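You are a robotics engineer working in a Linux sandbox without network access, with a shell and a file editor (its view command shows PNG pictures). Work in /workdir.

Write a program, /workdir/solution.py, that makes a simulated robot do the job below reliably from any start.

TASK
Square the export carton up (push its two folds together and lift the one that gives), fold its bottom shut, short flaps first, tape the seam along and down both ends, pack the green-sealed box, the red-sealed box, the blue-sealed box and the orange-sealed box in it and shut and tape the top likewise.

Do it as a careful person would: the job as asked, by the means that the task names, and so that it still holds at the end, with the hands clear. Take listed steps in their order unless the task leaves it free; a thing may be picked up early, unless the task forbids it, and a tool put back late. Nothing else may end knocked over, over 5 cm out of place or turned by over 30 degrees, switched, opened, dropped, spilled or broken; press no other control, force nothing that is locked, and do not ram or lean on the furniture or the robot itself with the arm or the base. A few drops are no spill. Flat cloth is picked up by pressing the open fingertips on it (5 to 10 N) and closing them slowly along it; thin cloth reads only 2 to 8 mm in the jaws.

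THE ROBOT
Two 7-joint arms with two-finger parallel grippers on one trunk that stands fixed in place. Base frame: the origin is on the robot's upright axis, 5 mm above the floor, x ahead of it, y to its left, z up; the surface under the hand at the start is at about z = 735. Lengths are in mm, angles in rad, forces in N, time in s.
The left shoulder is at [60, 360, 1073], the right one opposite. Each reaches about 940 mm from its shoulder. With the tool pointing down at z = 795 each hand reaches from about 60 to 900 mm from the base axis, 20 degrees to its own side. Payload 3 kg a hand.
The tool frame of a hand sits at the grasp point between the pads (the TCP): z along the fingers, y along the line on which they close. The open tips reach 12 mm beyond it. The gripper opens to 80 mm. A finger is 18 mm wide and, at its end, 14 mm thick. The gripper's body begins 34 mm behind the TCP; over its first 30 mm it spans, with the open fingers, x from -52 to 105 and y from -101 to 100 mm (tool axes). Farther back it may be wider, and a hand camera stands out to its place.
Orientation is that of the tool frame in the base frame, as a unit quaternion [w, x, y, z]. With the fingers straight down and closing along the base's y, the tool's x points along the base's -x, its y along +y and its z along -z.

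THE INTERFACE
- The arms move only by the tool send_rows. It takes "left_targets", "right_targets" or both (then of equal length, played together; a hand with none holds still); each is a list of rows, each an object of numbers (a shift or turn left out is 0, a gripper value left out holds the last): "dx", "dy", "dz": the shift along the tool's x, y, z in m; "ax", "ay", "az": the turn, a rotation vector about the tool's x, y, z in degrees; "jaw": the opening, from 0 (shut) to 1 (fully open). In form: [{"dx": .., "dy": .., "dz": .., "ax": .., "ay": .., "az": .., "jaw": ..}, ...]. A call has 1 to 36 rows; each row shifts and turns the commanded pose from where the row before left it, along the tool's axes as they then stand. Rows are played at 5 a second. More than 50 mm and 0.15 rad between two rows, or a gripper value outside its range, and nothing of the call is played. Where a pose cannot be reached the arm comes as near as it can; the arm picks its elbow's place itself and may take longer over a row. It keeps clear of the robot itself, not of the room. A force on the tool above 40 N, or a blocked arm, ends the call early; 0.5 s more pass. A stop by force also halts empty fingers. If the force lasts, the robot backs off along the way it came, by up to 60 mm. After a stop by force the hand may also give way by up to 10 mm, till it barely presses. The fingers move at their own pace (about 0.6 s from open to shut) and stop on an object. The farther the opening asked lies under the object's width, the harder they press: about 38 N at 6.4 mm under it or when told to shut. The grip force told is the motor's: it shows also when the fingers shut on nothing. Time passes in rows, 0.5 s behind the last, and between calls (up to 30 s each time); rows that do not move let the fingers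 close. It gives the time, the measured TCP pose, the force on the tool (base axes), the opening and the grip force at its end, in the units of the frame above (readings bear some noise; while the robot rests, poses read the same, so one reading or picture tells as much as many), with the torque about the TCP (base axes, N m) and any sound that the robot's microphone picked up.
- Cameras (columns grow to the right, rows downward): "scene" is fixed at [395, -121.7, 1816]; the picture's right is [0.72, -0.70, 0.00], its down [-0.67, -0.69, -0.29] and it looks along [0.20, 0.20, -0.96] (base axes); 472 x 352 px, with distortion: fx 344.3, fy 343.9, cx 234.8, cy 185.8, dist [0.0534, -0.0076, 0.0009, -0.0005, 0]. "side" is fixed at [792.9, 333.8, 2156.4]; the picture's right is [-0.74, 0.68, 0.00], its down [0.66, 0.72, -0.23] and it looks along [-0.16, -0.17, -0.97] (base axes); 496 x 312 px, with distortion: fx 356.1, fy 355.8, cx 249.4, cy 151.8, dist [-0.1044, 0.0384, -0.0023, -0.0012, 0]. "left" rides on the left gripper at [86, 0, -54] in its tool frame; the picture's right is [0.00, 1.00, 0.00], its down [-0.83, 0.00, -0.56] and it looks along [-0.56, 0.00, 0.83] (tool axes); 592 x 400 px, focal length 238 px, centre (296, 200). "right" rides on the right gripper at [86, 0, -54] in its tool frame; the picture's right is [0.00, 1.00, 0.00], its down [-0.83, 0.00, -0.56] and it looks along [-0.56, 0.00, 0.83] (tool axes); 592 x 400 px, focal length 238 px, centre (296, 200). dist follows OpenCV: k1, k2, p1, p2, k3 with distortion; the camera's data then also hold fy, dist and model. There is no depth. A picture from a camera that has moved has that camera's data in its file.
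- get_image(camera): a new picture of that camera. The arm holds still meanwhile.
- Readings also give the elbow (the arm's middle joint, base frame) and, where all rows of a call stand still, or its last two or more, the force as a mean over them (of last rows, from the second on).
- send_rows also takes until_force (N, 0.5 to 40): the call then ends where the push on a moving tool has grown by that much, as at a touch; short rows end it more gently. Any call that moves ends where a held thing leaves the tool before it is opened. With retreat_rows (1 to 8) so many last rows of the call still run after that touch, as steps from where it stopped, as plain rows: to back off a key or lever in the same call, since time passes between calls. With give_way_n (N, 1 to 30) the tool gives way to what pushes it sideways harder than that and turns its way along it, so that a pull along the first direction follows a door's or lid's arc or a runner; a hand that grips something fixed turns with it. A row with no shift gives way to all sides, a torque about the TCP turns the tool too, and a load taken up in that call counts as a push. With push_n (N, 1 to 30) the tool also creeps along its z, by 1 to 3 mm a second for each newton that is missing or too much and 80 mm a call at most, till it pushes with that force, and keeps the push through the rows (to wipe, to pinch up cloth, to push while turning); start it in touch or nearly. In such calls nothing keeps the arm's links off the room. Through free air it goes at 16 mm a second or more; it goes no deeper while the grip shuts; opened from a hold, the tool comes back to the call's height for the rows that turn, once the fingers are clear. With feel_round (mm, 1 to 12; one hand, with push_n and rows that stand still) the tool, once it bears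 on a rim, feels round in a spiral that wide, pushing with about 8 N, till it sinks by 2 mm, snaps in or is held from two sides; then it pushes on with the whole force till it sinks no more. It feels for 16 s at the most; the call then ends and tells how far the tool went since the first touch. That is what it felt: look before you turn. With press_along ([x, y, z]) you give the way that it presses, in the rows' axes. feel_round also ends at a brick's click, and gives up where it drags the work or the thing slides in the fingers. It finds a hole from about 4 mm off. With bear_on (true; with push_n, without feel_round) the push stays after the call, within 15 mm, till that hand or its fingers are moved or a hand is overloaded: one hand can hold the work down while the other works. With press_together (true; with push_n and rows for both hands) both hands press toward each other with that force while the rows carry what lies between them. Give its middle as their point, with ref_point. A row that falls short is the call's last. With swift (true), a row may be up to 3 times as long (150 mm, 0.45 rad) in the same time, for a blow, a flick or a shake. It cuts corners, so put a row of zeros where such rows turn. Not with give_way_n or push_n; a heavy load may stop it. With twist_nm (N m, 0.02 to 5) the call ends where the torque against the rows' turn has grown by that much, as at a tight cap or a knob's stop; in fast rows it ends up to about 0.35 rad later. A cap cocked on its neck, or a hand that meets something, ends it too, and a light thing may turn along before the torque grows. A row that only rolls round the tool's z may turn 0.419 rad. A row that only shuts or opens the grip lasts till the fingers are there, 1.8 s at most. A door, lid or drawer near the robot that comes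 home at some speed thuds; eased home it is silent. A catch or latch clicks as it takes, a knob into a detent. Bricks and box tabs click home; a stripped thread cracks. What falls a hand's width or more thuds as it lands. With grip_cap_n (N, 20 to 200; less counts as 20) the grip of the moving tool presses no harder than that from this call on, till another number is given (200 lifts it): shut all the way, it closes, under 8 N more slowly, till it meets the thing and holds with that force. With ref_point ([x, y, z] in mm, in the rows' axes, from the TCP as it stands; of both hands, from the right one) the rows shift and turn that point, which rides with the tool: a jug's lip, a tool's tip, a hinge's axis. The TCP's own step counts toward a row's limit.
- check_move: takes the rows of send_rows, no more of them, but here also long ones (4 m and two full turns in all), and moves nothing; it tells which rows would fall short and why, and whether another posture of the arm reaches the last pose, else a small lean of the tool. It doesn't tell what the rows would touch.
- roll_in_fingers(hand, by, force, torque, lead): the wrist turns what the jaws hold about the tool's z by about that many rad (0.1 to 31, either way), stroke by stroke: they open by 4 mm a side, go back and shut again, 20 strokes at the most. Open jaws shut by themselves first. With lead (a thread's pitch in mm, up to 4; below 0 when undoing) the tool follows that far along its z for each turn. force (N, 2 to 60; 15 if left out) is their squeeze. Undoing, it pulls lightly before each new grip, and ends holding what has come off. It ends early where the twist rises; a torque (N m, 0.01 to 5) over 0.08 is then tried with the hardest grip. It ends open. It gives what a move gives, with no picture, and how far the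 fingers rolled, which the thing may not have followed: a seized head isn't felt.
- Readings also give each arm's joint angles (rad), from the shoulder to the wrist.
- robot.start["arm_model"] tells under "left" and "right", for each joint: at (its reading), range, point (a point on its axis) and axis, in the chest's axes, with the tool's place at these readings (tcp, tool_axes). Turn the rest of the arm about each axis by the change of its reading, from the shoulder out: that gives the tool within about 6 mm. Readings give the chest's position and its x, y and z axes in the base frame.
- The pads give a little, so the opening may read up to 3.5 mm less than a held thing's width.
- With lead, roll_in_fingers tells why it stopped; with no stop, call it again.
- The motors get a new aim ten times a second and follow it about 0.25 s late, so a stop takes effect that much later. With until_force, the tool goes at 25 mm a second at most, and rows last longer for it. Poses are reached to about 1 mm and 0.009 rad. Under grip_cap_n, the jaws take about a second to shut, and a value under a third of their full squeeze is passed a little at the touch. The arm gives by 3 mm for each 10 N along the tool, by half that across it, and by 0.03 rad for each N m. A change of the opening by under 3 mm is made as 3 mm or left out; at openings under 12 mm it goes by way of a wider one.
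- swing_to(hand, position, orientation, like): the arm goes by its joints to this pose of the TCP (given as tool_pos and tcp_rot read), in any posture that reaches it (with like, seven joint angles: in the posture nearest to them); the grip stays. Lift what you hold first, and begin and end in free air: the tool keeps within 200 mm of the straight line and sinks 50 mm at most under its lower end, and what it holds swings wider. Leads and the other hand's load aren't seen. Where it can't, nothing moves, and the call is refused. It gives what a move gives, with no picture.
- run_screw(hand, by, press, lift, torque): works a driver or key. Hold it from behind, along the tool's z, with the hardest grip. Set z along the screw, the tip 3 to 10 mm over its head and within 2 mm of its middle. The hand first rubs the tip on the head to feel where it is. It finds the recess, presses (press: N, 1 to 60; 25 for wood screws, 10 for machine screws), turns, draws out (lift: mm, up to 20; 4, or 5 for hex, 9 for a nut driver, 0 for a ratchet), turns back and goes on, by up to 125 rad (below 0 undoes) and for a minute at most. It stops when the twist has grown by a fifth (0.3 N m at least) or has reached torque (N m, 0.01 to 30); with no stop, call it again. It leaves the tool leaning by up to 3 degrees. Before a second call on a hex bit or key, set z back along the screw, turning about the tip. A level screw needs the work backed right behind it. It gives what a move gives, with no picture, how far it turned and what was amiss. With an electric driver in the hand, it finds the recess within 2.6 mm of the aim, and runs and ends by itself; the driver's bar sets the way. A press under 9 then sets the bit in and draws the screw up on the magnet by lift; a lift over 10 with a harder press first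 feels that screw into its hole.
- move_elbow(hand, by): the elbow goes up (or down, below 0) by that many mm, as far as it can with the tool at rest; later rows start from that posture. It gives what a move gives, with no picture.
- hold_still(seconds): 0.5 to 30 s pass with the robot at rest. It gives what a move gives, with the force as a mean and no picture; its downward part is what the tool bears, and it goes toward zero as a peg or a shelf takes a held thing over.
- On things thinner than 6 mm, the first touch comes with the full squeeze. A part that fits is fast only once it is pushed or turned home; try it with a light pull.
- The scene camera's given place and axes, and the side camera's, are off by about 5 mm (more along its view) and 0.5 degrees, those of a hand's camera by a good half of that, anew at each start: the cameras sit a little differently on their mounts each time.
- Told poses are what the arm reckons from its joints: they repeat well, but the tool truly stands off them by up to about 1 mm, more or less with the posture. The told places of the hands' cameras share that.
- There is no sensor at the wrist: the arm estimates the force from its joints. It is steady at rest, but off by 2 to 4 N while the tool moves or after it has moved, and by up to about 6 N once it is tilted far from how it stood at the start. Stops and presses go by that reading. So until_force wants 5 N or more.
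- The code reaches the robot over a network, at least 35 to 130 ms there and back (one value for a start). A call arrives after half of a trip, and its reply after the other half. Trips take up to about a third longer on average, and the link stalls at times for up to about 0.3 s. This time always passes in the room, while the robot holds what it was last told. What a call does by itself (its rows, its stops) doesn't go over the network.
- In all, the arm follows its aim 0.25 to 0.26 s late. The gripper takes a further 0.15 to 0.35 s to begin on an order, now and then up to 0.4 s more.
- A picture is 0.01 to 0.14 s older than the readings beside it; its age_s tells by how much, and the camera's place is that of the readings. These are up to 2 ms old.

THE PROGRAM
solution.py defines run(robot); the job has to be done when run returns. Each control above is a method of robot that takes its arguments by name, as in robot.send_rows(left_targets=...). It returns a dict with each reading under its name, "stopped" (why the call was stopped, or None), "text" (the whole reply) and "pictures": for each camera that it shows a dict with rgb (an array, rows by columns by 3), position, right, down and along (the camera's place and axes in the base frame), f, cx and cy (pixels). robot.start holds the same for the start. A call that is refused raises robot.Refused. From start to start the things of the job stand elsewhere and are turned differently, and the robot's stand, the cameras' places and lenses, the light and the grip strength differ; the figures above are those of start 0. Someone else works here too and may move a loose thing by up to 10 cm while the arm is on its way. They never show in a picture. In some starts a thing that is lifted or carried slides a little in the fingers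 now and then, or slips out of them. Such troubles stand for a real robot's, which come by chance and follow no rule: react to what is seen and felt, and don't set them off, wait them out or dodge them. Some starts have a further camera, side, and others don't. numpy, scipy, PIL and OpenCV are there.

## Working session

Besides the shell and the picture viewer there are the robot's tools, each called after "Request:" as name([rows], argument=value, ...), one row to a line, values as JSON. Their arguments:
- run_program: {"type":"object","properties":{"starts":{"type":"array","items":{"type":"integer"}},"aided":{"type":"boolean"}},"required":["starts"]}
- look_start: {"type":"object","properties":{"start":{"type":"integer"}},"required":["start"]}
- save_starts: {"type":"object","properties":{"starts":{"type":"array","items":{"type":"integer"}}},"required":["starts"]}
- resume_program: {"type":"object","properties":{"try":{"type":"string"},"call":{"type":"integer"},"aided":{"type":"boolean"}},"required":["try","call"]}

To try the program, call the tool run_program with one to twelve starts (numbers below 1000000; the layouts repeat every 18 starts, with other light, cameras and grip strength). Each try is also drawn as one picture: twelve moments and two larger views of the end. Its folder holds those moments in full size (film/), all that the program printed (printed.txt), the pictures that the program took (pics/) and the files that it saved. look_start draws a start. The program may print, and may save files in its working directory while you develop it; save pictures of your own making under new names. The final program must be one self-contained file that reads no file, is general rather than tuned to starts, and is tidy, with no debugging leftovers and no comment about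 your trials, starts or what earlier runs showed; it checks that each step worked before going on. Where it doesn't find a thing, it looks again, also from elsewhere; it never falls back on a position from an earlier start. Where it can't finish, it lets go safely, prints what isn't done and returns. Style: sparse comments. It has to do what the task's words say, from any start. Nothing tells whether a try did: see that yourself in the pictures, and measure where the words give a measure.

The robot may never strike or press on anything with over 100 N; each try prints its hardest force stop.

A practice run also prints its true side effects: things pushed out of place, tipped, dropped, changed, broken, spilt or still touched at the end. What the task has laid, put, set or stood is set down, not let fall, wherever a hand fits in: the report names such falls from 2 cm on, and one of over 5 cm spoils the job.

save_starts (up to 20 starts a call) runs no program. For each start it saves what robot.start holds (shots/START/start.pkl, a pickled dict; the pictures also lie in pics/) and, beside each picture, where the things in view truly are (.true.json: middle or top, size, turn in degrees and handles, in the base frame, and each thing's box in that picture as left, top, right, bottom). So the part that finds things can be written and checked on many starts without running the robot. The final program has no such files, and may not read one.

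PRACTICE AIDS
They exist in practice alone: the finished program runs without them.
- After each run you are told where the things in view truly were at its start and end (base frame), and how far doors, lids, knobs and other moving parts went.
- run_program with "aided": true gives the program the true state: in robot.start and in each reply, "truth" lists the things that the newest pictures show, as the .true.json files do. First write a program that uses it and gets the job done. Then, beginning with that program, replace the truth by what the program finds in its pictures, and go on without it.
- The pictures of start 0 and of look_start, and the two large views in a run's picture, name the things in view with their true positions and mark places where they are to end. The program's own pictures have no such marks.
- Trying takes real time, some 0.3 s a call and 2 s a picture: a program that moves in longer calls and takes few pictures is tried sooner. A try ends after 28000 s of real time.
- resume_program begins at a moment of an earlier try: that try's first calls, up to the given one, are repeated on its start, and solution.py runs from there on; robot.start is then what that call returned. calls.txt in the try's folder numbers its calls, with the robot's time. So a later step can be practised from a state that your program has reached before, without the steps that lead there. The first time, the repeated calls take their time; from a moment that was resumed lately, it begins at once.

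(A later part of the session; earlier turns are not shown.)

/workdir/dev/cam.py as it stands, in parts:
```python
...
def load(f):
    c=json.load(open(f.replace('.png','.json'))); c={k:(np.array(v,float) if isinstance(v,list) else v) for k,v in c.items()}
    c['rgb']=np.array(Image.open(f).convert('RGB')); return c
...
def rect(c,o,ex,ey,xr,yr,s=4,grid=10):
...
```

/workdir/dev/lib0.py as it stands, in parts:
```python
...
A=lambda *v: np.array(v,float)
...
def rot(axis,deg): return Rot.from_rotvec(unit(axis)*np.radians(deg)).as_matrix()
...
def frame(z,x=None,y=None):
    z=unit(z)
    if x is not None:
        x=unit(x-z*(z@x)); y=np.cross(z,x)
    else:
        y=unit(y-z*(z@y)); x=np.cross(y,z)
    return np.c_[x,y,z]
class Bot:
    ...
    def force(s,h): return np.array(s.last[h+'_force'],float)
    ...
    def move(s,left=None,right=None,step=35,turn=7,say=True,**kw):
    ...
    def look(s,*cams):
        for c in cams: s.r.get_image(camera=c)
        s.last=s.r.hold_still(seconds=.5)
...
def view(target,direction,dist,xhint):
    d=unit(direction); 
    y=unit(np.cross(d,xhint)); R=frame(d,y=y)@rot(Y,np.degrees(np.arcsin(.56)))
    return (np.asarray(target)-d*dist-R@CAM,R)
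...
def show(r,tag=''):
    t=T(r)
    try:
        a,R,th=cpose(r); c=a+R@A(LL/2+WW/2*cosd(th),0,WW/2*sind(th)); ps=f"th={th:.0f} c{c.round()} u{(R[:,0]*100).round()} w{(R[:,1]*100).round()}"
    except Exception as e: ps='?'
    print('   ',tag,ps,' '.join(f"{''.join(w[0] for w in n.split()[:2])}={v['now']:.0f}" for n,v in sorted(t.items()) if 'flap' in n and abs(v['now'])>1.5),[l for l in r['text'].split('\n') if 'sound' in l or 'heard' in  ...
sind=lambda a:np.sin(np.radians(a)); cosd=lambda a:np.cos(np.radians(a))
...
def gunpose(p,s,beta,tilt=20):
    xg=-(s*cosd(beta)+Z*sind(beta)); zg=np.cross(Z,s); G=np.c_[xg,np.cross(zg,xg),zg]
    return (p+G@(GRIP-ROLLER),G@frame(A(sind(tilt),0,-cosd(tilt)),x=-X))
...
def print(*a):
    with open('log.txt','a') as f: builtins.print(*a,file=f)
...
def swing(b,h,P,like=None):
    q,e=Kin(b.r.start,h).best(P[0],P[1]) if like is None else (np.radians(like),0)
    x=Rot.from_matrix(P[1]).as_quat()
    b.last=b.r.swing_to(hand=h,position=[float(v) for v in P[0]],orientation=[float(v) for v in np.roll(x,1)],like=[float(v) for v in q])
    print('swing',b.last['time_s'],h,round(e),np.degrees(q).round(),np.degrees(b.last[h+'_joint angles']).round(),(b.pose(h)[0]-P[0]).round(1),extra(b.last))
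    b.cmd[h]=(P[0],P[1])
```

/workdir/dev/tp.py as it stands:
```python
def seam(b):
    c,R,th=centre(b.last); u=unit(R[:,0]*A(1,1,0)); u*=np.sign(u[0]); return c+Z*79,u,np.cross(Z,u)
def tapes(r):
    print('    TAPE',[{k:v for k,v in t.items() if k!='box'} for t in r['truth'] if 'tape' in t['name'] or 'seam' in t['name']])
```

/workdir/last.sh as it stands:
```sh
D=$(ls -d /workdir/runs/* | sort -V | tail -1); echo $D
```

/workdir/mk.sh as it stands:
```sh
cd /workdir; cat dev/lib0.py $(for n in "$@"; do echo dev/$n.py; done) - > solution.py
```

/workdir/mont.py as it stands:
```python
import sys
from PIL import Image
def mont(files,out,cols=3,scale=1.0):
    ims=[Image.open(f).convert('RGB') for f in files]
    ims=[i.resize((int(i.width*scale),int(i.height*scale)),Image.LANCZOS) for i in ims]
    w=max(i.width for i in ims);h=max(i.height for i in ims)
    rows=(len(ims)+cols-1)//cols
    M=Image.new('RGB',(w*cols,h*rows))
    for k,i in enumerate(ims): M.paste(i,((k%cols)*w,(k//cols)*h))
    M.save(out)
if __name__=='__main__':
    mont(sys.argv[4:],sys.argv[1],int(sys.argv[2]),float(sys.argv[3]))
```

```bash
cd /workdir; cat $(bash last.sh)/log.txt; tail -5 $(bash last.sh)/calls.txt; tail -5 $(bash last.sh)/printed.txt; ls $(bash last.sh)/pics | grep png
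```

```text
t 248.8 l e[1 0 0] F[0 0 1] w60.3 | r e[-1  1  0] F[-1  2  0] w59.6 
swing 252.9 left 0 [ -6.  -4.   0. 130.  -9.  35.  21.] [-10.  -4.   4. 130.  -8.  35.  20.] [0.1 0.5 0.5] []
swing 255.4 right 0 [  39.   19.    4.   88.   -1.   74. -111.] [  36.   19.    6.   87.   -2.   74. -111.] [-0.2  0.1  0.4] []
t 257.2 l e[ 0 -1  0] F[0 0 1] w50.3 | r e[ 0 -1  0] F[1 0 0] w69.6 
t 259.8 l e[0 0 1] F[-2 -1  3] w50.3 | r e[1 1 6] F[ 0  0 13] w69.2 
t 261.7 l e[ 0 -1  0] F[ 1 -3  2] w21.8 
t 264.3 l e[ 0  0 -1] F[ 0  0 -5] w21.8 
     th=90 c[492. 108. 890.] u[ 90. -44.   0.] w[   0.    0. -100.] bb=86 fb=87 lb=90 rb=90 
    TAPE [{'name': 'red tape gun', 'centre': [657.0, 533.0, 868.0], 'size': [307.0, 125.0, 58.0], 'yaw': 20.0, 'tilt': 1, 'foot_top_z': [835.0, 900.0], 'handles': [[575.0, 484.0, 865.0]]}]
t 273.4 l e[0 0 0] F[ 4  2 -4] w21.8 
t 275.5 l e[ 0 -1  0] F[ 3  2 -3] w21.8 
[ -2.9 -25.9   1.1 153.5  57.3  98.2  42.7] [-3.9, 355.0, 1392.9]
     th=90 c[492. 108. 890.] u[ 90. -45.  -0.] w[  -0.   -0. -100.] bb=86 fb=87 lb=90 rb=90 
    TAPE [{'name': 'red tape gun', 'centre': [317.0, 194.0, 1054.0], 'size': [307.0, 125.0, 58.0], 'yaw': 11.0, 'tilt': 88, 'foot_top_z': [898.0, 1211.0], 'handles': [[328.0, 185.0, 1148.0]]}]
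t 278.9 l e[ 0 -1  0] F[ 3  2 -4] w21.8 
    -124 th=90 c[492. 108. 890.] u[ 90. -44.  -0.] w[  -0.   -0. -100.] bb=86 fb=87 lb=90 rb=90 
t 279.9 l e[ 1 -1  0] F[ 3  3 -4] w21.8  heard: rip
    -120 th=90 c[492. 108. 890.] u[ 90. -44.  -0.] w[  -0.   -0. -100.] bb=86 fb=87 lb=90 rb=90 ['heard: rip']
t 280.7 l e[ 0 -1  0] F[ 1  3 -4] w21.8 
    -118 th=90 c[492. 108. 890.] u[ 90. -44.  -0.] w[  -0.   -0. -100.] bb=86 fb=87 lb=90 rb=90 
t 281.5 l e[ 0 -1  0] F[-1  4 -2] w21.8 
    -116 th=90 c[492. 108. 891.] u[ 90. -44.  -0.] w[  -0.    0. -100.] bb=86 fb=87 lb=90 rb=90 
t 282.9 l e[-1 -1 -1] F[ 1  2 -5] w21.8 
    -40 th=90 c[492. 108. 891.] u[ 90. -44.  -0.] w[  -0.    0. -100.] bb=86 fb=87 lb=90 rb=90 
t 284.5 l e[0 0 0] F[ 1  4 -5] w21.8  heard: rip
    -20 th=90 c[492. 107. 891.] u[ 90. -44.  -0.] w[  -0.    0. -100.] bb=86 fb=87 lb=90 rb=90 ['heard: rip']
t 286.1 l e[0 0 0] F[ 1  2 -3] w21.8 
    0 th=90 c[492. 108. 890.] u[ 90. -44.  -0.] w[  -0.   -0. -100.] bb=86 fb=87 lb=90 rb=90 
    TAPE [{'name': 'red tape gun', 'centre': [338.0, 184.0, 1110.0], 'size': [307.0, 125.0, 58.0], 'yaw': 22.0, 'tilt': 89, 'foot_top_z': [954.0, 1265.0], 'handles': [[350.0, 175.0, 1203.0]]}]
t 289.0 l e[0 0 1] F[ 3  2 -5] w21.8 
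    30 th=90 c[492. 108. 890.] u[ 90. -44.  -0.] w[  -0.   -0. -100.] bb=86 fb=87 lb=90 rb=90 
t 290.2 l e[0 0 0] F[ 2  2 -4] w21.8 
    60 th=90 c[492. 108. 890.] u[ 90. -44.  -0.] w[  -0.   -0. -100.] bb=86 fb=87 lb=90 rb=90 
t 291.4 l e[-1 -1  0] F[ 0  4 -2] w21.8 
    90 th=90 c[492. 107. 890.] u[ 90. -44.  -0.] w[  -0.    0. -100.] bb=87 fb=88 lb=90 rb=90 
t 293.2 l e[-2  0  1] F[-4  4  0] w23.7  heard: rip
    -85 th=90 c[492. 107. 891.] u[ 90. -44.  -0.] w[  -0.    0. -100.] bb=88 fb=88 lb=90 rb=90 ['heard: rip']
t 295.2 l e[-7  3  1] F[-5  4  1] w25.5  left hand out of reach, approached as far as the arm can: row 7 (row 7: the arm would meet the other arm; short by 4.0 mm and 0.0 rad)
    -60 th=90 c[494. 108. 890.] u[ 89. -46.  -0.] w[  -0.    0. -100.] bb=88 fb=88 lb=90 rb=90 
    TAPE [{'name': 'red tape gun', 'centre': [377.0, 164.0, 1123.0], 'size': [307.0, 125.0, 58.0], 'yaw': 144.0, 'tilt': 87, 'foot_top_z': [958.0, 1288.0], 'handles': [[411.0, 144.0, 1210.0]]}]
123 295.3 s get_image
124 295.4 s get_image
125 295.6 s get_image
126 295.7 s get_image
127 296.8 s hold_still
132_right.png
133_left.png
138_right.png
139_left.png
140_scene.png
141_side.png
150_right.png
151_left.png
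159_right.png
160_left.png
161_scene.png
162_side.png
```

```bash
cd /workdir; P=runs/033_start5/pics; python3 mont.py v/a.png 3 1 $P/138_right.png $P/150_right.png $P/159_right.png $P/160_left.png $P/161_scene.png $P/162_side.png; python3 -c "
from PIL import Image
i=Image.open('runs/033_start5/film.png'); print(i.size); w,h=i.size; i.crop((0,int(h*.55),w,h)).save('v/b.png')"
```

```text
(1280, 1000)
```

View /workdir/v/a.png

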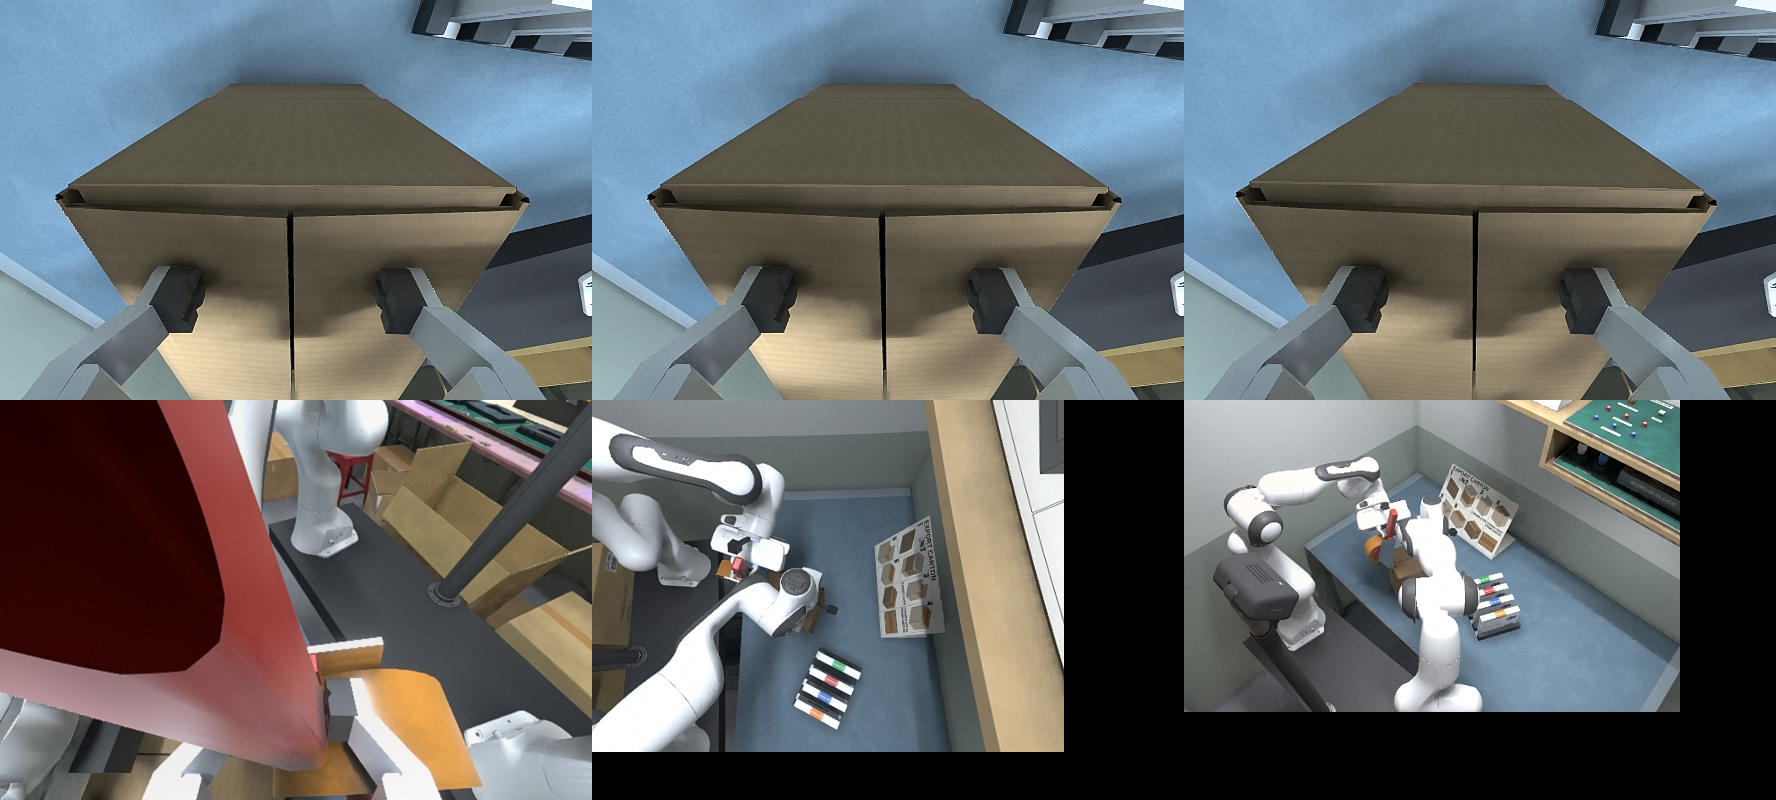

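```bash
cd /workdir; sed -n 100,119p runs/033_start5/calls.txt | tr '\n' ';'
bash mk.sh fl tp <<'E'
def main(robot,b):
    top,s,v=seam(b)
    Gp=lambda x,z,beta: gunpose(top+s*x+Z*(z+4),s,beta)
    for x,z in((-114,4),(-110,9),(-105,12),(-100,12),(-85,12),(-75,12)):
        b.move(left=Gp(x,z,92),step=3); show(b.last,x)
    p,R=b.cmd['right']
    b.move(right=(p+Z*60,R),step=8); show(b.last,'let go')
    b.move(right=[(p+Z*70-v*150,R)])
    swing(b,'right',view(top-s*100,v+.5*s-.7*Z,170,-v)); b.look('right'); tapes(b.last)
    b.move(left=Gp(-75,32,92),step=3); show(b.last,'lift');  b.look('right'); tapes(b.last)
    b.move(left=Gp(-75,62,92),step=3); show(b.last,'lift');  b.look('right'); tapes(b.last)
    b.move(left=Gp(-20,62,92),step=3); show(b.last,'lift');  b.look('right'); tapes(b.last)
E
```

```text
100 265.6 s hold_still;101 273.4 s send_rows;102 275.5 s send_rows;103 275.6 s get_image;104 275.7 s get_image;105 275.8 s get_image;106 275.9 s get_image;107 277.1 s hold_still;108 278.9 s send_rows;109 279.9 s send_rows;110 280.7 s send_rows;111 281.5 s send_rows;112 282.9 s send_rows;113 284.5 s send_rows;114 286.1 s send_rows;115 286.2 s get_image;116 286.3 s get_image;117 287.4 s hold_still;118 289.0 s send_rows;119 290.2 s send_rows;
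```

Request:
resume_program(try="033_start5", call=117, aided=true)

```text
start 5: the program ran to its end; ended at 317 s after 20 calls; force stops 0; side effects: ship gun is still touched; picture: runs/034_start5/film.png
truly, at the start (base frame, mm): green-sealed box middle [642.0, -141.0, 806.0], turned 147.0 degrees; export carton inside top [571.0, 281.0, 817.0], turned -101.0 degrees; red-sealed box middle [608.0, -188.0, 806.0], turned 147.0 degrees; blue-sealed box middle [578.0, -238.0, 806.0], turned 147.0 degrees; orange-sealed box middle [545.0, -285.0, 806.0], turned 147.0 degrees; export carton left wall middle [645.0, 298.0, 747.0], turned to 2.0 degrees (shut 90.0, open 0.0); export carton left bottom flap middle [537.0, 318.0, 747.0], turned to 0.0 degrees (shut 90.0, open 0.0); ribbed foam stand middle [594.0, -214.0, 756.0], turned 147.0 degrees; export carton front bottom flap middle [528.0, 289.0, 741.0], turned to 0.0 degrees (shut 90.0, open 0.0); export carton back wall middle [612.0, 121.0, 750.0], turned to 178.0 degrees (shut 90.0, open 0.0); export carton left top flap middle [753.0, 278.0, 747.0], turned to 0.0 degrees (shut 90.0, open 0.0); export carton back bottom flap middle [500.0, 142.0, 750.0], turned to 0.0 degrees (shut 90.0, open 0.0); export carton front top flap middle [752.0, 248.0, 741.0], turned to 0.0 degrees (shut 90.0, open 0.0); export carton right wall middle [607.0, 92.0, 743.0], turned to 2.0 degrees (shut 90.0, open 0.0); export carton right bottom flap middle [499.0, 112.0, 743.0], turned to -0.0 degrees (shut 90.0, open 0.0); export carton back top flap middle [724.0, 101.0, 750.0], turned to 0.0 degrees (shut 90.0, open 0.0)
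truly, at the end (base frame, mm): export carton middle [459.0, 41.0, 890.0], turned -26.0 degrees; green-sealed box middle [642.0, -141.0, 806.0], turned 147.0 degrees; export carton inside top [493.0, 110.0, 960.0], turned -26.0 degrees; red-sealed box middle [608.0, -188.0, 806.0], turned 147.0 degrees; blue-sealed box middle [578.0, -238.0, 806.0], turned 147.0 degrees; orange-sealed box middle [545.0, -285.0, 806.0], turned 147.0 degrees; red tape gun middle [434.0, 158.0, 1180.0], turned 58.0 degrees; export carton left bottom flap middle [431.0, 140.0, 964.0], turned to 87.1 degrees (shut 90.0, open 0.0); export carton front bottom flap middle [472.0, 68.0, 991.0], turned to 50.0 degrees (shut 90.0, open 0.0); export carton left wall middle [397.0, 157.0, 890.0], turned to 89.7 degrees (shut 90.0, open 0.0); export carton back bottom flap middle [514.0, 153.0, 991.0], turned to 49.2 degrees (shut 90.0, open 0.0); export carton right bottom flap middle [555.0, 80.0, 964.0], turned to 87.0 degrees (shut 90.0, open 0.0); export carton back wall middle [527.0, 179.0, 890.0], turned to 90.3 degrees (shut 90.0, open 0.0); export carton left top flap middle [398.0, 157.0, 781.0], turned to 1.3 degrees (shut 90.0, open 0.0); export carton right wall middle [589.0, 63.0, 890.0], turned to 89.7 degrees (shut 90.0, open 0.0); export carton front top flap middle [460.0, 42.0, 777.0], turned to 1.3 degrees (shut 90.0, open 0.0)
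truly, parts that move: export carton left wall turns from 90 (shut) to 0 (open) degrees: 2 at the start, 2 to 89.9 on the way, 89.7 at the end; export carton left bottom flap turns from 90 (shut) to 0 (open) degrees: 0 at the start, 0 to 87.1 on the way, 87.1 at the end; export carton front bottom flap turns from 90 (shut) to 0 (open) degrees: 0 at the start, 0 to 87.2 on the way, 50 at the end; export carton back wall turns from 90 (shut) to 0 (open) degrees: 178 at the start, 90.1 to 178 on the way, 90.3 at the end; export carton left top flap turns from 90 (shut) to 0 (open) degrees: 0 at the start, 0 to 1.4 on the way, 1.3 at the end; export carton back bottom flap turns from 90 (shut) to 0 (open) degrees: 0 at the start, 0 to 86.6 on the way, 49.2 at the end; export carton front top flap turns from 90 (shut) to 0 (open) degrees: 0 at the start, 0 to 1.3 on the way, 1.3 at the end; export carton right wall turns from 90 (shut) to 0 (open) degrees: 2 at the start, 2 to 89.9 on the way, 89.7 at the end
```

```bash
cd /workdir; D=$(bash last.sh); cat $D/log.txt; tail -1 $D/calls.txt; tail -5 $D/printed.txt; python3 mont.py v/a.png 2 1.3 $D/pics/*.png
```

```text
t 288.8 l e[0 0 0] F[ 2  1 -5] w21.8 
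    -114 th=90 c[492. 107. 890.] u[ 90. -45.  -0.] w[  -0.    0. -100.] bb=86 fb=87 rb=90 
t 290.0 l e[1 0 0] F[ 4  0 -4] w21.8 
    -110 th=90 c[492. 107. 890.] u[ 90. -45.  -0.] w[  -0.    0. -100.] bb=87 fb=87 rb=90 
t 291.0 l e[0 0 0] F[ 2  2 -4] w21.8 
    -105 th=90 c[492. 107. 890.] u[ 90. -45.  -0.] w[  -0.    0. -100.] bb=87 fb=87 rb=90 
t 292.0 l e[0 0 0] F[ 2  2 -5] w21.8 
    -100 th=90 c[492. 107. 890.] u[ 90. -45.  -0.] w[  -0.    0. -100.] bb=87 fb=87 rb=90 
t 293.6 l e[0 0 1] F[ 4  1 -4] w21.8 
    -85 th=90 c[492. 107. 890.] u[ 90. -44.  -0.] w[  -0.    0. -100.] bb=86 fb=87 rb=90 
t 295.0 l e[0 0 1] F[ 3  1 -3] w21.8 
    -75 th=90 c[492. 107. 890.] u[ 90. -44.  -0.] w[  -0.    0. -100.] bb=86 fb=87 rb=90 
t 297.2 r e[ 0  0 -5] F[0 0 0] w69.6 
    let go th=90 c[491. 107. 890.] u[ 90. -44.  -0.] w[  -0.    0. -100.] bb=83 fb=84 rb=89 
t 298.8 r e[-1 -1 -5] F[0 1 0] w69.6 
swing 303.2 right 0 [ 60.   4.   8. 125. -51.  49.  33.] [ 47.   4.  21. 125. -52.  50.  34.] [-0.2  0.3  0.6] ['heard: snap']
    TAPE [{'name': 'red tape gun', 'centre': [384.0, 182.0, 1129.0], 'size': [307.0, 125.0, 58.0], 'yaw': 58.0, 'tilt': 64, 'foot_top_z': [976.0, 1283.0], 'handles': [[378.0, 139.0, 1214.0]]}]
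t 306.4 l e[0 0 1] F[ 4  1 -4] w21.8 
    lift th=90 c[493. 110. 890.] u[ 90. -44.  -0.] w[  -0.   -0. -100.] bb=49 fb=50 lb=87 rb=87 
    TAPE [{'name': 'red tape gun', 'centre': [384.0, 182.0, 1149.0], 'size': [307.0, 125.0, 58.0], 'yaw': 58.0, 'tilt': 64, 'foot_top_z': [995.0, 1302.0], 'handles': [[378.0, 139.0, 1234.0]]}]
t 310.2 l e[0 1 0] F[ 3  1 -3] w21.8 
    lift th=90 c[493. 110. 890.] u[ 90. -44.  -0.] w[  -0.   -0. -100.] bb=49 fb=50 lb=87 rb=87 
    TAPE [{'name': 'red tape gun', 'centre': [384.0, 182.0, 1179.0], 'size': [307.0, 125.0, 58.0], 'yaw': 58.0, 'tilt': 64, 'foot_top_z': [1025.0, 1332.0], 'handles': [[378.0, 140.0, 1263.0]]}]
t 315.8 l e[1 1 1] F[ 3  2 -3] w21.8 
    lift th=90 c[493. 110. 890.] u[ 90. -44.  -0.] w[  -0.   -0. -100.] bb=49 fb=50 lb=87 rb=87 
    TAPE [{'name': 'red tape gun', 'centre': [434.0, 158.0, 1180.0], 'size': [307.0, 125.0, 58.0], 'yaw': 58.0, 'tilt': 64, 'foot_top_z': [1026.0, 1333.0], 'handles': [[427.0, 115.0, 1265.0]]}]
137 317.0 s hold_still
```

View /workdir/v/a.png

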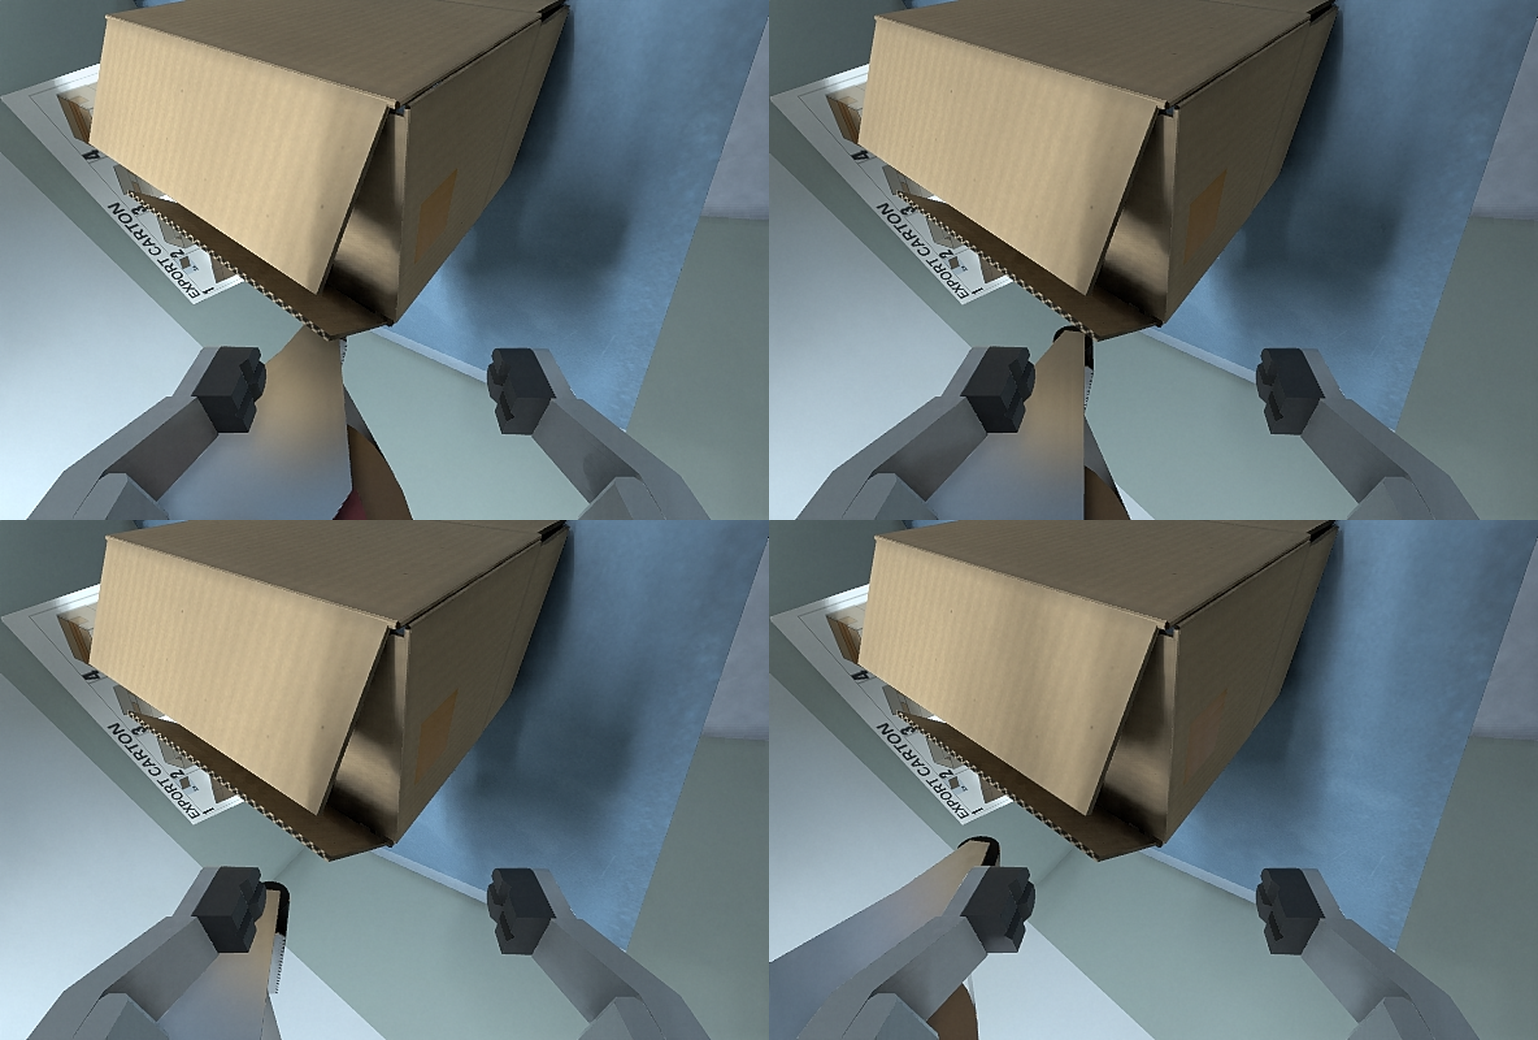

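```bash
cd /workdir; ls runs/034_start5/pics; cat > /tmp/r.py <<'E'
import sys,glob; sys.path.insert(0,'dev')
from cam import *
c=load(sorted(glob.glob('runs/034_start5/pics/*.png'))[2])
s=np.array([.899,-.438,0]); v=np.array([.438,.899,0]); Z=np.array([0,0,1.])
o=np.array([493,110,969.])-s*108.2
Image.fromarray(rect(c,o,-v,Z,(-90,90),(-110,20),s=4)).save('v/b.png')
E
python3 /tmp/r.py
bash mk.sh fl tp <<'E'
def main(robot,b):
    top,s,v=seam(b)
    Gp=lambda x,z,beta: gunpose(top+s*x+Z*(z+4),s,beta)
    def H(x,y,z,yaw,t,gap=80):
        o=rot(Z,-yaw)@s; R=frame(-Z*cosd(t)-o*sind(t),x=o); return (top+s*x+v*y+Z*z-R@A(-9,0,12),R,gap)
    p,R=b.cmd['right']
    b.move(right=[(p+Z*60,R),H(55,0,55,45,35)],step=15); b.move(right=H(55,0,-5,45,35),step=8)
    b.look('right'); show(b.last)
    for x in(-126,-124,-122,-120,-118,-116):
        b.move(left=Gp(x,-62,92),step=3)
    for z in range(-56,-3,6):
        b.move(left=Gp(-115,z,92),step=3)
    for x,z in((-113,1),(-110,6),(-105,9),(-100,10),(-90,10),(-80,10),(-70,10),(-60,10)):
        b.move(left=Gp(x,z,92),step=3)
    b.look('right'); show(b.last); tapes(b.last)
    for x in range(-50,-10,10):
        b.move(left=Gp(x,10,92),step=3)
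    b.look('right'); show(b.last); tapes(b.last)
    b.move(right=H(55,0,55,45,35),step=8); b.look('right'); show(b.last)
    b.move(right=H(25,-110,65,80,25),step=15); b.look('right'); show(b.last)
    for z in(15,20,30,40,50,60):
        b.move(left=Gp(-20,z,92),step=3); show(b.last,z)
        if z in(30,60): b.look('right')
E
```

```text
165_right.json
165_right.png
169_right.json
169_right.png
172_right.json
172_right.png
175_right.json
175_right.png
```

Request:
resume_program(try="033_start5", call=107, aided=true)

```text
start 5: the program ran to its end; ended at 334 s after 51 calls; force stops 0; side effects: ship gun is still touched; picture: runs/035_start5/film.png
truly, at the start (base frame, mm): green-sealed box middle [642.0, -141.0, 806.0], turned 147.0 degrees; export carton inside top [571.0, 281.0, 817.0], turned -101.0 degrees; red-sealed box middle [608.0, -188.0, 806.0], turned 147.0 degrees; blue-sealed box middle [578.0, -238.0, 806.0], turned 147.0 degrees; orange-sealed box middle [545.0, -285.0, 806.0], turned 147.0 degrees; export carton left wall middle [645.0, 298.0, 747.0], turned to 2.0 degrees (shut 90.0, open 0.0); export carton left bottom flap middle [537.0, 318.0, 747.0], turned to 0.0 degrees (shut 90.0, open 0.0); ribbed foam stand middle [594.0, -214.0, 756.0], turned 147.0 degrees; export carton front bottom flap middle [528.0, 289.0, 741.0], turned to 0.0 degrees (shut 90.0, open 0.0); export carton back wall middle [612.0, 121.0, 750.0], turned to 178.0 degrees (shut 90.0, open 0.0); export carton left top flap middle [753.0, 278.0, 747.0], turned to 0.0 degrees (shut 90.0, open 0.0); export carton back bottom flap middle [500.0, 142.0, 750.0], turned to 0.0 degrees (shut 90.0, open 0.0); export carton front top flap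 middle [752.0, 248.0, 741.0], turned to 0.0 degrees (shut 90.0, open 0.0); export carton right wall middle [607.0, 92.0, 743.0], turned to 2.0 degrees (shut 90.0, open 0.0); export carton right bottom flap middle [499.0, 112.0, 743.0], turned to -0.0 degrees (shut 90.0, open 0.0); export carton back top flap middle [724.0, 101.0, 750.0], turned to 0.0 degrees (shut 90.0, open 0.0)
truly, at the end (base frame, mm): export carton middle [457.0, 37.0, 890.0], turned -27.0 degrees; green-sealed box middle [642.0, -141.0, 806.0], turned 147.0 degrees; export carton inside top [491.0, 105.0, 960.0], turned -27.0 degrees; red-sealed box middle [608.0, -188.0, 806.0], turned 147.0 degrees; blue-sealed box middle [578.0, -238.0, 806.0], turned 147.0 degrees; orange-sealed box middle [545.0, -285.0, 806.0], turned 147.0 degrees; red tape gun middle [426.0, 144.0, 1172.0], turned 11.0 degrees; export carton front bottom flap middle [470.0, 64.0, 989.0], turned to 53.2 degrees (shut 90.0, open 0.0); export carton right bottom flap middle [553.0, 74.0, 964.0], turned to 87.3 degrees (shut 90.0, open 0.0); export carton back bottom flap middle [513.0, 147.0, 989.0], turned to 52.8 degrees (shut 90.0, open 0.0); export carton right wall middle [587.0, 57.0, 890.0], turned to 89.7 degrees (shut 90.0, open 0.0); export carton left wall middle [396.0, 153.0, 890.0], turned to 89.7 degrees (shut 90.0, open 0.0); export carton back wall middle [526.0, 174.0, 890.0], turned to 90.3 degrees (shut 90.0, open 0.0); export carton front top flap middle [457.0, 38.0, 777.0], turned to 1.9 degrees (shut 90.0, open 0.0); export carton right top flap middle [587.0, 57.0, 781.0], turned to 0.0 degrees (shut 90.0, open 0.0); export carton left top flap middle [397.0, 153.0, 781.0], turned to 1.3 degrees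 (shut 90.0, open 0.0)
truly, parts that move: export carton left wall turns from 90 (shut) to 0 (open) degrees: 2 at the start, 2 to 89.9 on the way, 89.7 at the end; export carton left bottom flap turns from 90 (shut) to 0 (open) degrees: 0 at the start, 0 to 0 on the way, 0 at the end; export carton front bottom flap turns from 90 (shut) to 0 (open) degrees: 0 at the start, 0 to 90.3 on the way, 53.2 at the end; export carton back wall turns from 90 (shut) to 0 (open) degrees: 178 at the start, 90.1 to 178 on the way, 90.3 at the end; export carton left top flap turns from 90 (shut) to 0 (open) degrees: 0 at the start, 0 to 1.4 on the way, 1.3 at the end; export carton back bottom flap turns from 90 (shut) to 0 (open) degrees: 0 at the start, 0 to 90.3 on the way, 52.8 at the end; export carton front top flap turns from 90 (shut) to 0 (open) degrees: 0 at the start, 0 to 3.6 on the way, 1.9 at the end; export carton right wall turns from 90 (shut) to 0 (open) degrees: 2 at the start, 2 to 89.9 on the way, 89.7 at the end
```

```bash
cd /workdir; D=$(bash last.sh); cat $D/log.txt; tail -1 $D/calls.txt; tail -5 $D/printed.txt; python3 mont.py v/a.png 3 1 $D/pics/*.png
```

```text
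t 280.3 r e[-1  0 -6] F[0 0 1] w79.5 
t 282.5 r e[ 1  1 12] F[-4  1 35] w79.2 
     th=90 c[492. 106. 890.] u[ 89. -45.  -0.] w[  -0.    0. -100.] bb=90 fb=90 rb=90 
t 285.3 l e[-1  1  0] F[ 4  1 -3] w21.8 
t 286.1 l e[ 0  1 -1] F[ 3  2 -3] w21.8 
t 286.9 l e[0 1 0] F[ 3  1 -4] w21.8 
t 287.9 l e[0 1 0] F[ 3  1 -4] w21.8 
t 288.7 l e[0 1 0] F[ 2  2 -4] w21.8 
t 289.4 l e[-1  1  0] F[ 0  2 -3] w21.8 
t 290.7 l e[-1  1  0] F[-1  3 -4] w21.8  heard: rip
t 291.7 l e[-1  2  0] F[ 0  3 -6] w21.8 
t 292.7 l e[-1  1 -1] F[ 0  3 -6] w21.8 
t 293.7 l e[-1  1 -1] F[ 1  4 -5] w21.8 
t 294.7 l e[-1  1 -1] F[ 0  3 -4] w21.8  heard: rip
t 295.7 l e[-1  1  0] F[ 0  3 -3] w21.8 
t 296.7 l e[-1  1 -1] F[ 0  3 -3] w21.8 
t 297.7 l e[-1  2 -1] F[ 0  2 -4] w21.8 
t 298.6 l e[-1  1  0] F[ 0  2 -3] w21.8 
t 300.1 l e[0 1 0] F[ 3  2 -4] w21.8 
t 301.1 l e[ 0  0 -1] F[ 3  2 -4] w21.8 
t 302.1 l e[-1  0 -1] F[ 2  1 -4] w21.8 
t 303.1 l e[-1  1  0] F[ 2  1 -3] w21.8 
t 304.5 l e[0 1 0] F[ 3  2 -2] w21.8 
t 305.9 l e[0 1 0] F[ 2  1 -3] w21.8 
t 307.3 l e[ 0  1 -1] F[ 2  2 -3] w21.8 
t 308.7 l e[ 0  1 -1] F[ 3  2 -4] w21.8 
     th=90 c[492. 106. 890.] u[ 89. -45.  -0.] w[  -0.    0. -100.] bb=90 fb=90 rb=90 
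    TAPE [{'name': 'red tape gun', 'centre': [389.0, 160.0, 1123.0], 'size': [307.0, 125.0, 58.0], 'yaw': 10.0, 'tilt': 88, 'foot_top_z': [966.0, 1279.0], 'handles': [[400.0, 152.0, 1217.0]]}]
t 311.3 l e[0 1 0] F[ 3  2 -4] w21.8 
t 312.7 l e[ 0  1 -1] F[ 3  1 -4] w21.8 
t 314.3 l e[0 2 0] F[ 4  2 -3] w21.8 
t 315.7 l e[ 0  2 -1] F[ 3  1 -3] w21.8  heard: snap
     th=90 c[492. 106. 890.] u[ 89. -45.  -0.] w[  -0.    0. -100.] bb=90 fb=90 rb=90 
    TAPE [{'name': 'red tape gun', 'centre': [425.0, 143.0, 1123.0], 'size': [307.0, 125.0, 58.0], 'yaw': 11.0, 'tilt': 88, 'foot_top_z': [966.0, 1279.0], 'handles': [[436.0, 135.0, 1217.0]]}]
t 319.1 r e[ 0  0 -6] F[0 1 1] w79.5  heard: rip
     th=90 c[491. 104. 890.] u[ 89. -45.  -0.] w[  -0.    0. -100.] bb=87 fb=87 rb=90 
t 322.5 r e[-1  0 -6] F[1 1 0] w79.5 
     th=90 c[491. 104. 890.] u[ 89. -45.  -0.] w[  -0.   -0. -100.] bb=87 fb=87 ft=4 rb=90 
t 324.7 l e[1 2 0] F[ 3  1 -2] w21.8 
    15 th=90 c[491. 104. 890.] u[ 89. -45.  -0.] w[  -0.   -0. -100.] bb=83 fb=84 ft=4 rb=89 
t 325.7 l e[ 1  2 -1] F[ 2  2 -4] w21.8 
    20 th=90 c[491. 104. 890.] u[ 89. -45.  -0.] w[  -0.   -0. -100.] bb=79 fb=80 ft=4 rb=89 
t 327.1 l e[ 1  2 -1] F[ 4  1 -4] w21.8 
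    30 th=90 c[491. 104. 890.] u[ 89. -45.  -0.] w[  -0.   -0. -100.] bb=71 fb=72 ft=3 rb=89 
t 329.7 l e[ 1  2 -1] F[ 3  2 -2] w21.8  heard: rip
    40 th=90 c[492. 105. 890.] u[ 89. -45.  -0.] w[  -0.   -0. -100.] bb=64 fb=62 ft=3 rb=88 ['heard: rip']
t 331.1 l e[ 1  3 -1] F[ 2  2 -4] w21.8 
    50 th=90 c[492. 105. 890.] u[ 89. -45.  -0.] w[  -0.   -0. -100.] bb=54 fb=53 ft=2 rb=87 
t 332.5 l e[ 2  3 -1] F[ 2  2 -5] w21.8 
    60 th=90 c[492. 105. 890.] u[ 89. -45.  -0.] w[  -0.   -0. -100.] bb=53 fb=53 ft=2 rb=87 
158 333.7 s hold_still
```

View /workdir/v/a.png

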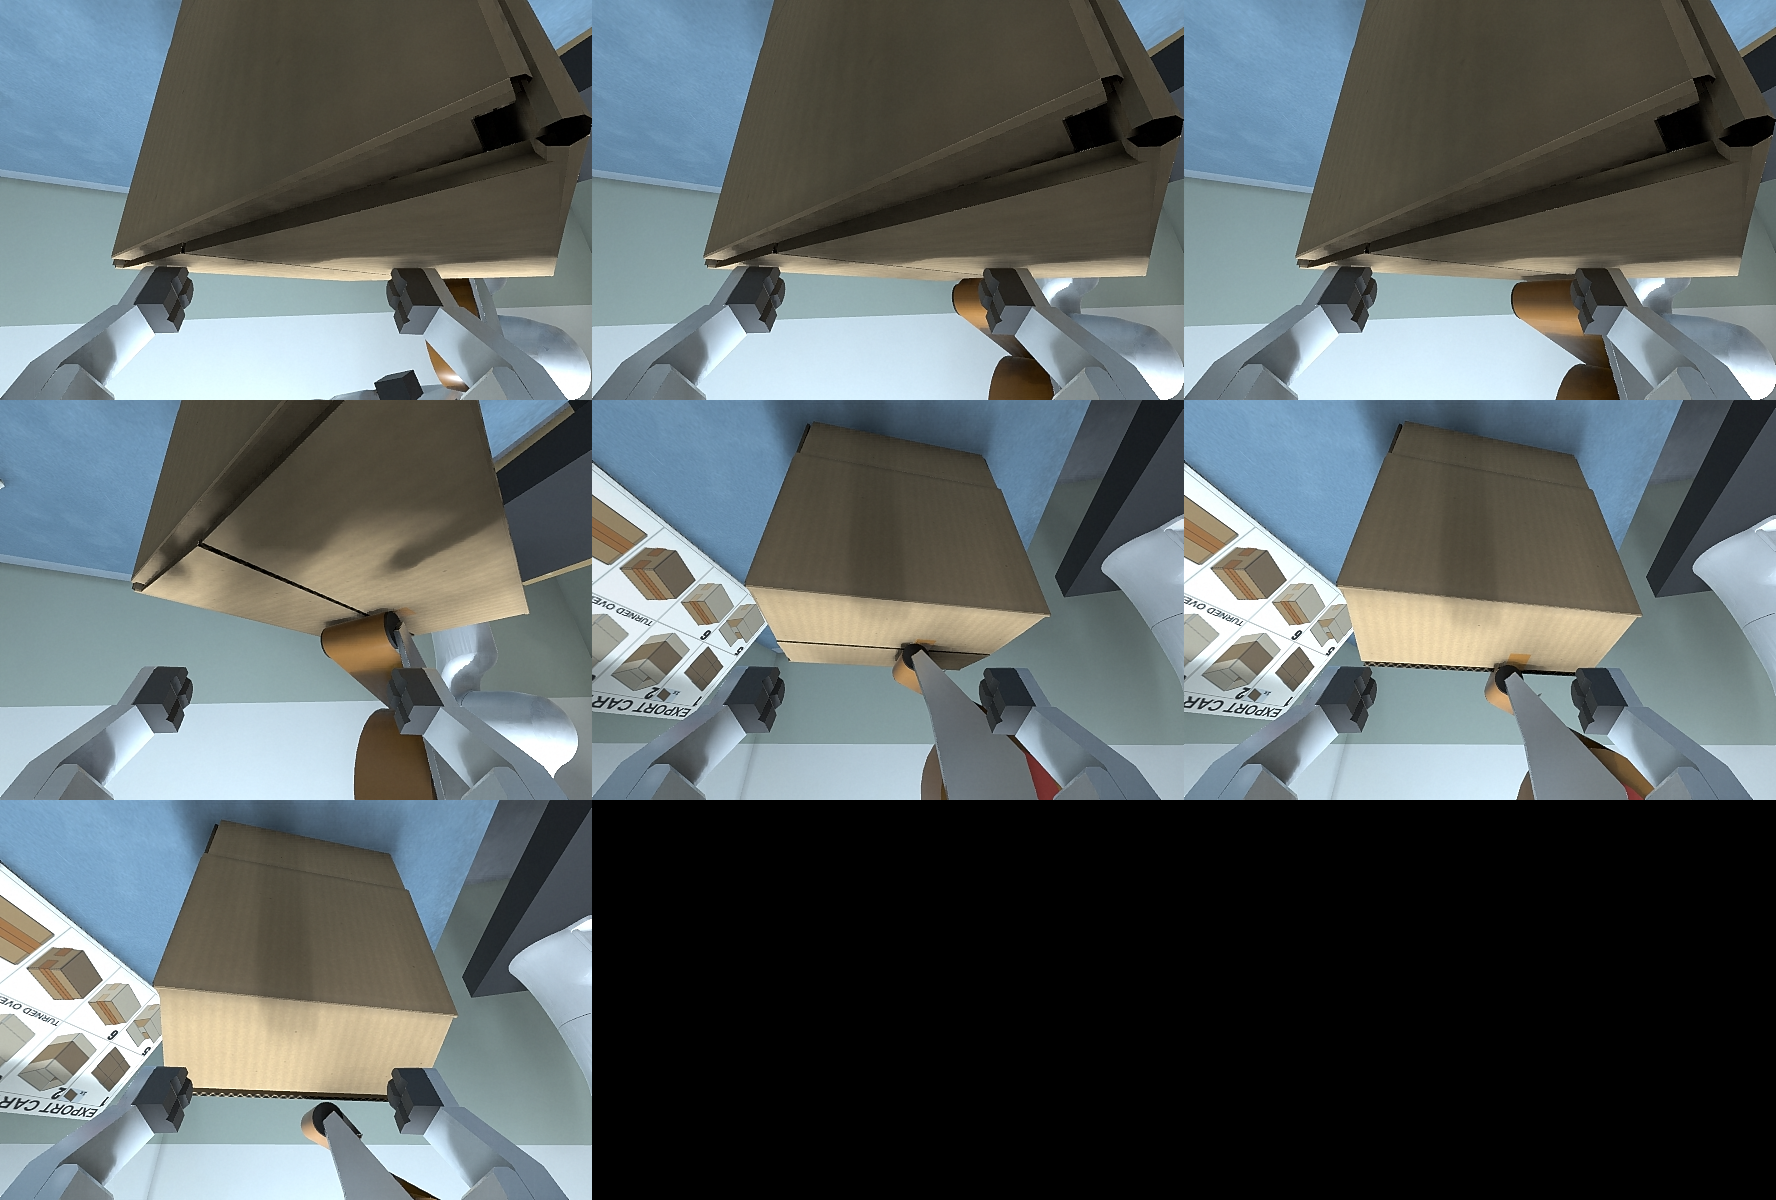

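View /workdir/v/b.png

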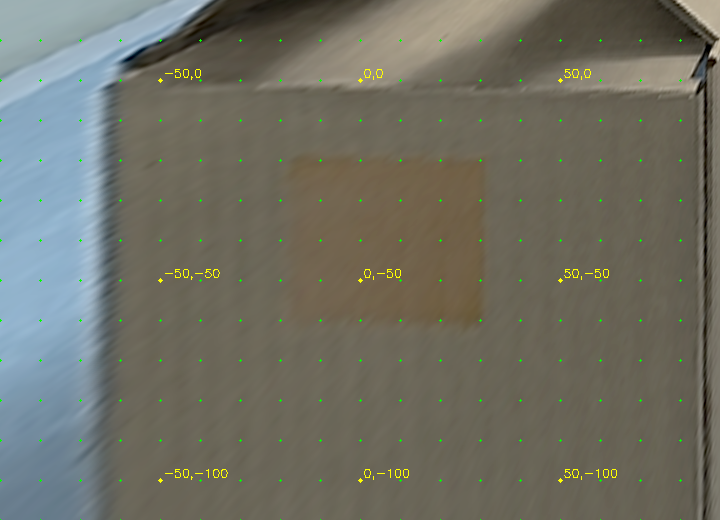

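```bash
cd /workdir; cat >> dev/tp.py <<'E'
def holder(top,s,v):
    def H(x,y,z,yaw,t,gap=80):
        o=rot(Z,-yaw)@s; R=frame(-Z*cosd(t)-o*sind(t),x=o); return (top+s*x+v*y+Z*z-R@A(9,0,12),R,gap)
    return H
E
bash mk.sh fl tp <<'E'
def main(robot,b):
    top,s,v=seam(b); H=holder(top,s,v)
    Gp=lambda x,z,beta: gunpose(top+s*(x+2)+Z*(z+2),s,beta)
    def G(x,z,beta=92):
        b.move(left=Gp(x,z,beta),step=3,turn=2,say=0); print('   ',x,z,beta,(b.force('left')@np.c_[s,Z]).round(1),b.last['left_gripper_width'])
    p,R=b.cmd['right']
    b.move(right=[(p+Z*60,R),H(55,0,50,45,30)],step=15); b.move(right=H(55,0,-6,45,30),step=8)
    for z in(-68,-68,-50,-35,-20,-10): G(-116,z)
    for x,z in((-116,-3),(-114,3),(-110,8),(-104,11),(-98,10),(-90,10),(-70,10),(-50,10),(-30,10)): G(x,z)
    b.move(right=H(55,0,50,45,30),step=8); b.look('right'); show(b.last)
    b.move(right=[H(25,-110,60,80,25)],step=15); b.look('right'); show(b.last)
    b.move(right=[H(0,-62,25,90,45)],step=15); b.move(right=[H(0,-62,-6,90,45)],step=5); show(b.last)
    for x,beta in((0,85),(30,75),(60,65),(85,55),(100,50)): G(x,10,beta); show(b.last)
    for x,z in((106,9),(112,5),(115,-2),(116,-10),(116,-25),(116,-40),(116,-55),(116,-65)): G(x,z,42)
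    show(b.last)
    for beta in(50,58,66): G(116+max(0,beta-53)*.9,-65,beta)
    for x in (140,160,180): G(x,-65,70)
    b.move(right=[H(0,-110,80,90,15)],step=15); b.look('right'); show(b.last)
    G(180,20,90)
    b.move(left=(b.cmd['left'][0]+v*120+Z*60-s*100,None))
    b.move(right=[H(100,-60,80,45,0)],step=15); b.look('right'); show(b.last)
    b.move(right=[H(-100,-60,80,135,0)],step=15); b.look('right'); show(b.last)
E
```

```text
(no output)
```

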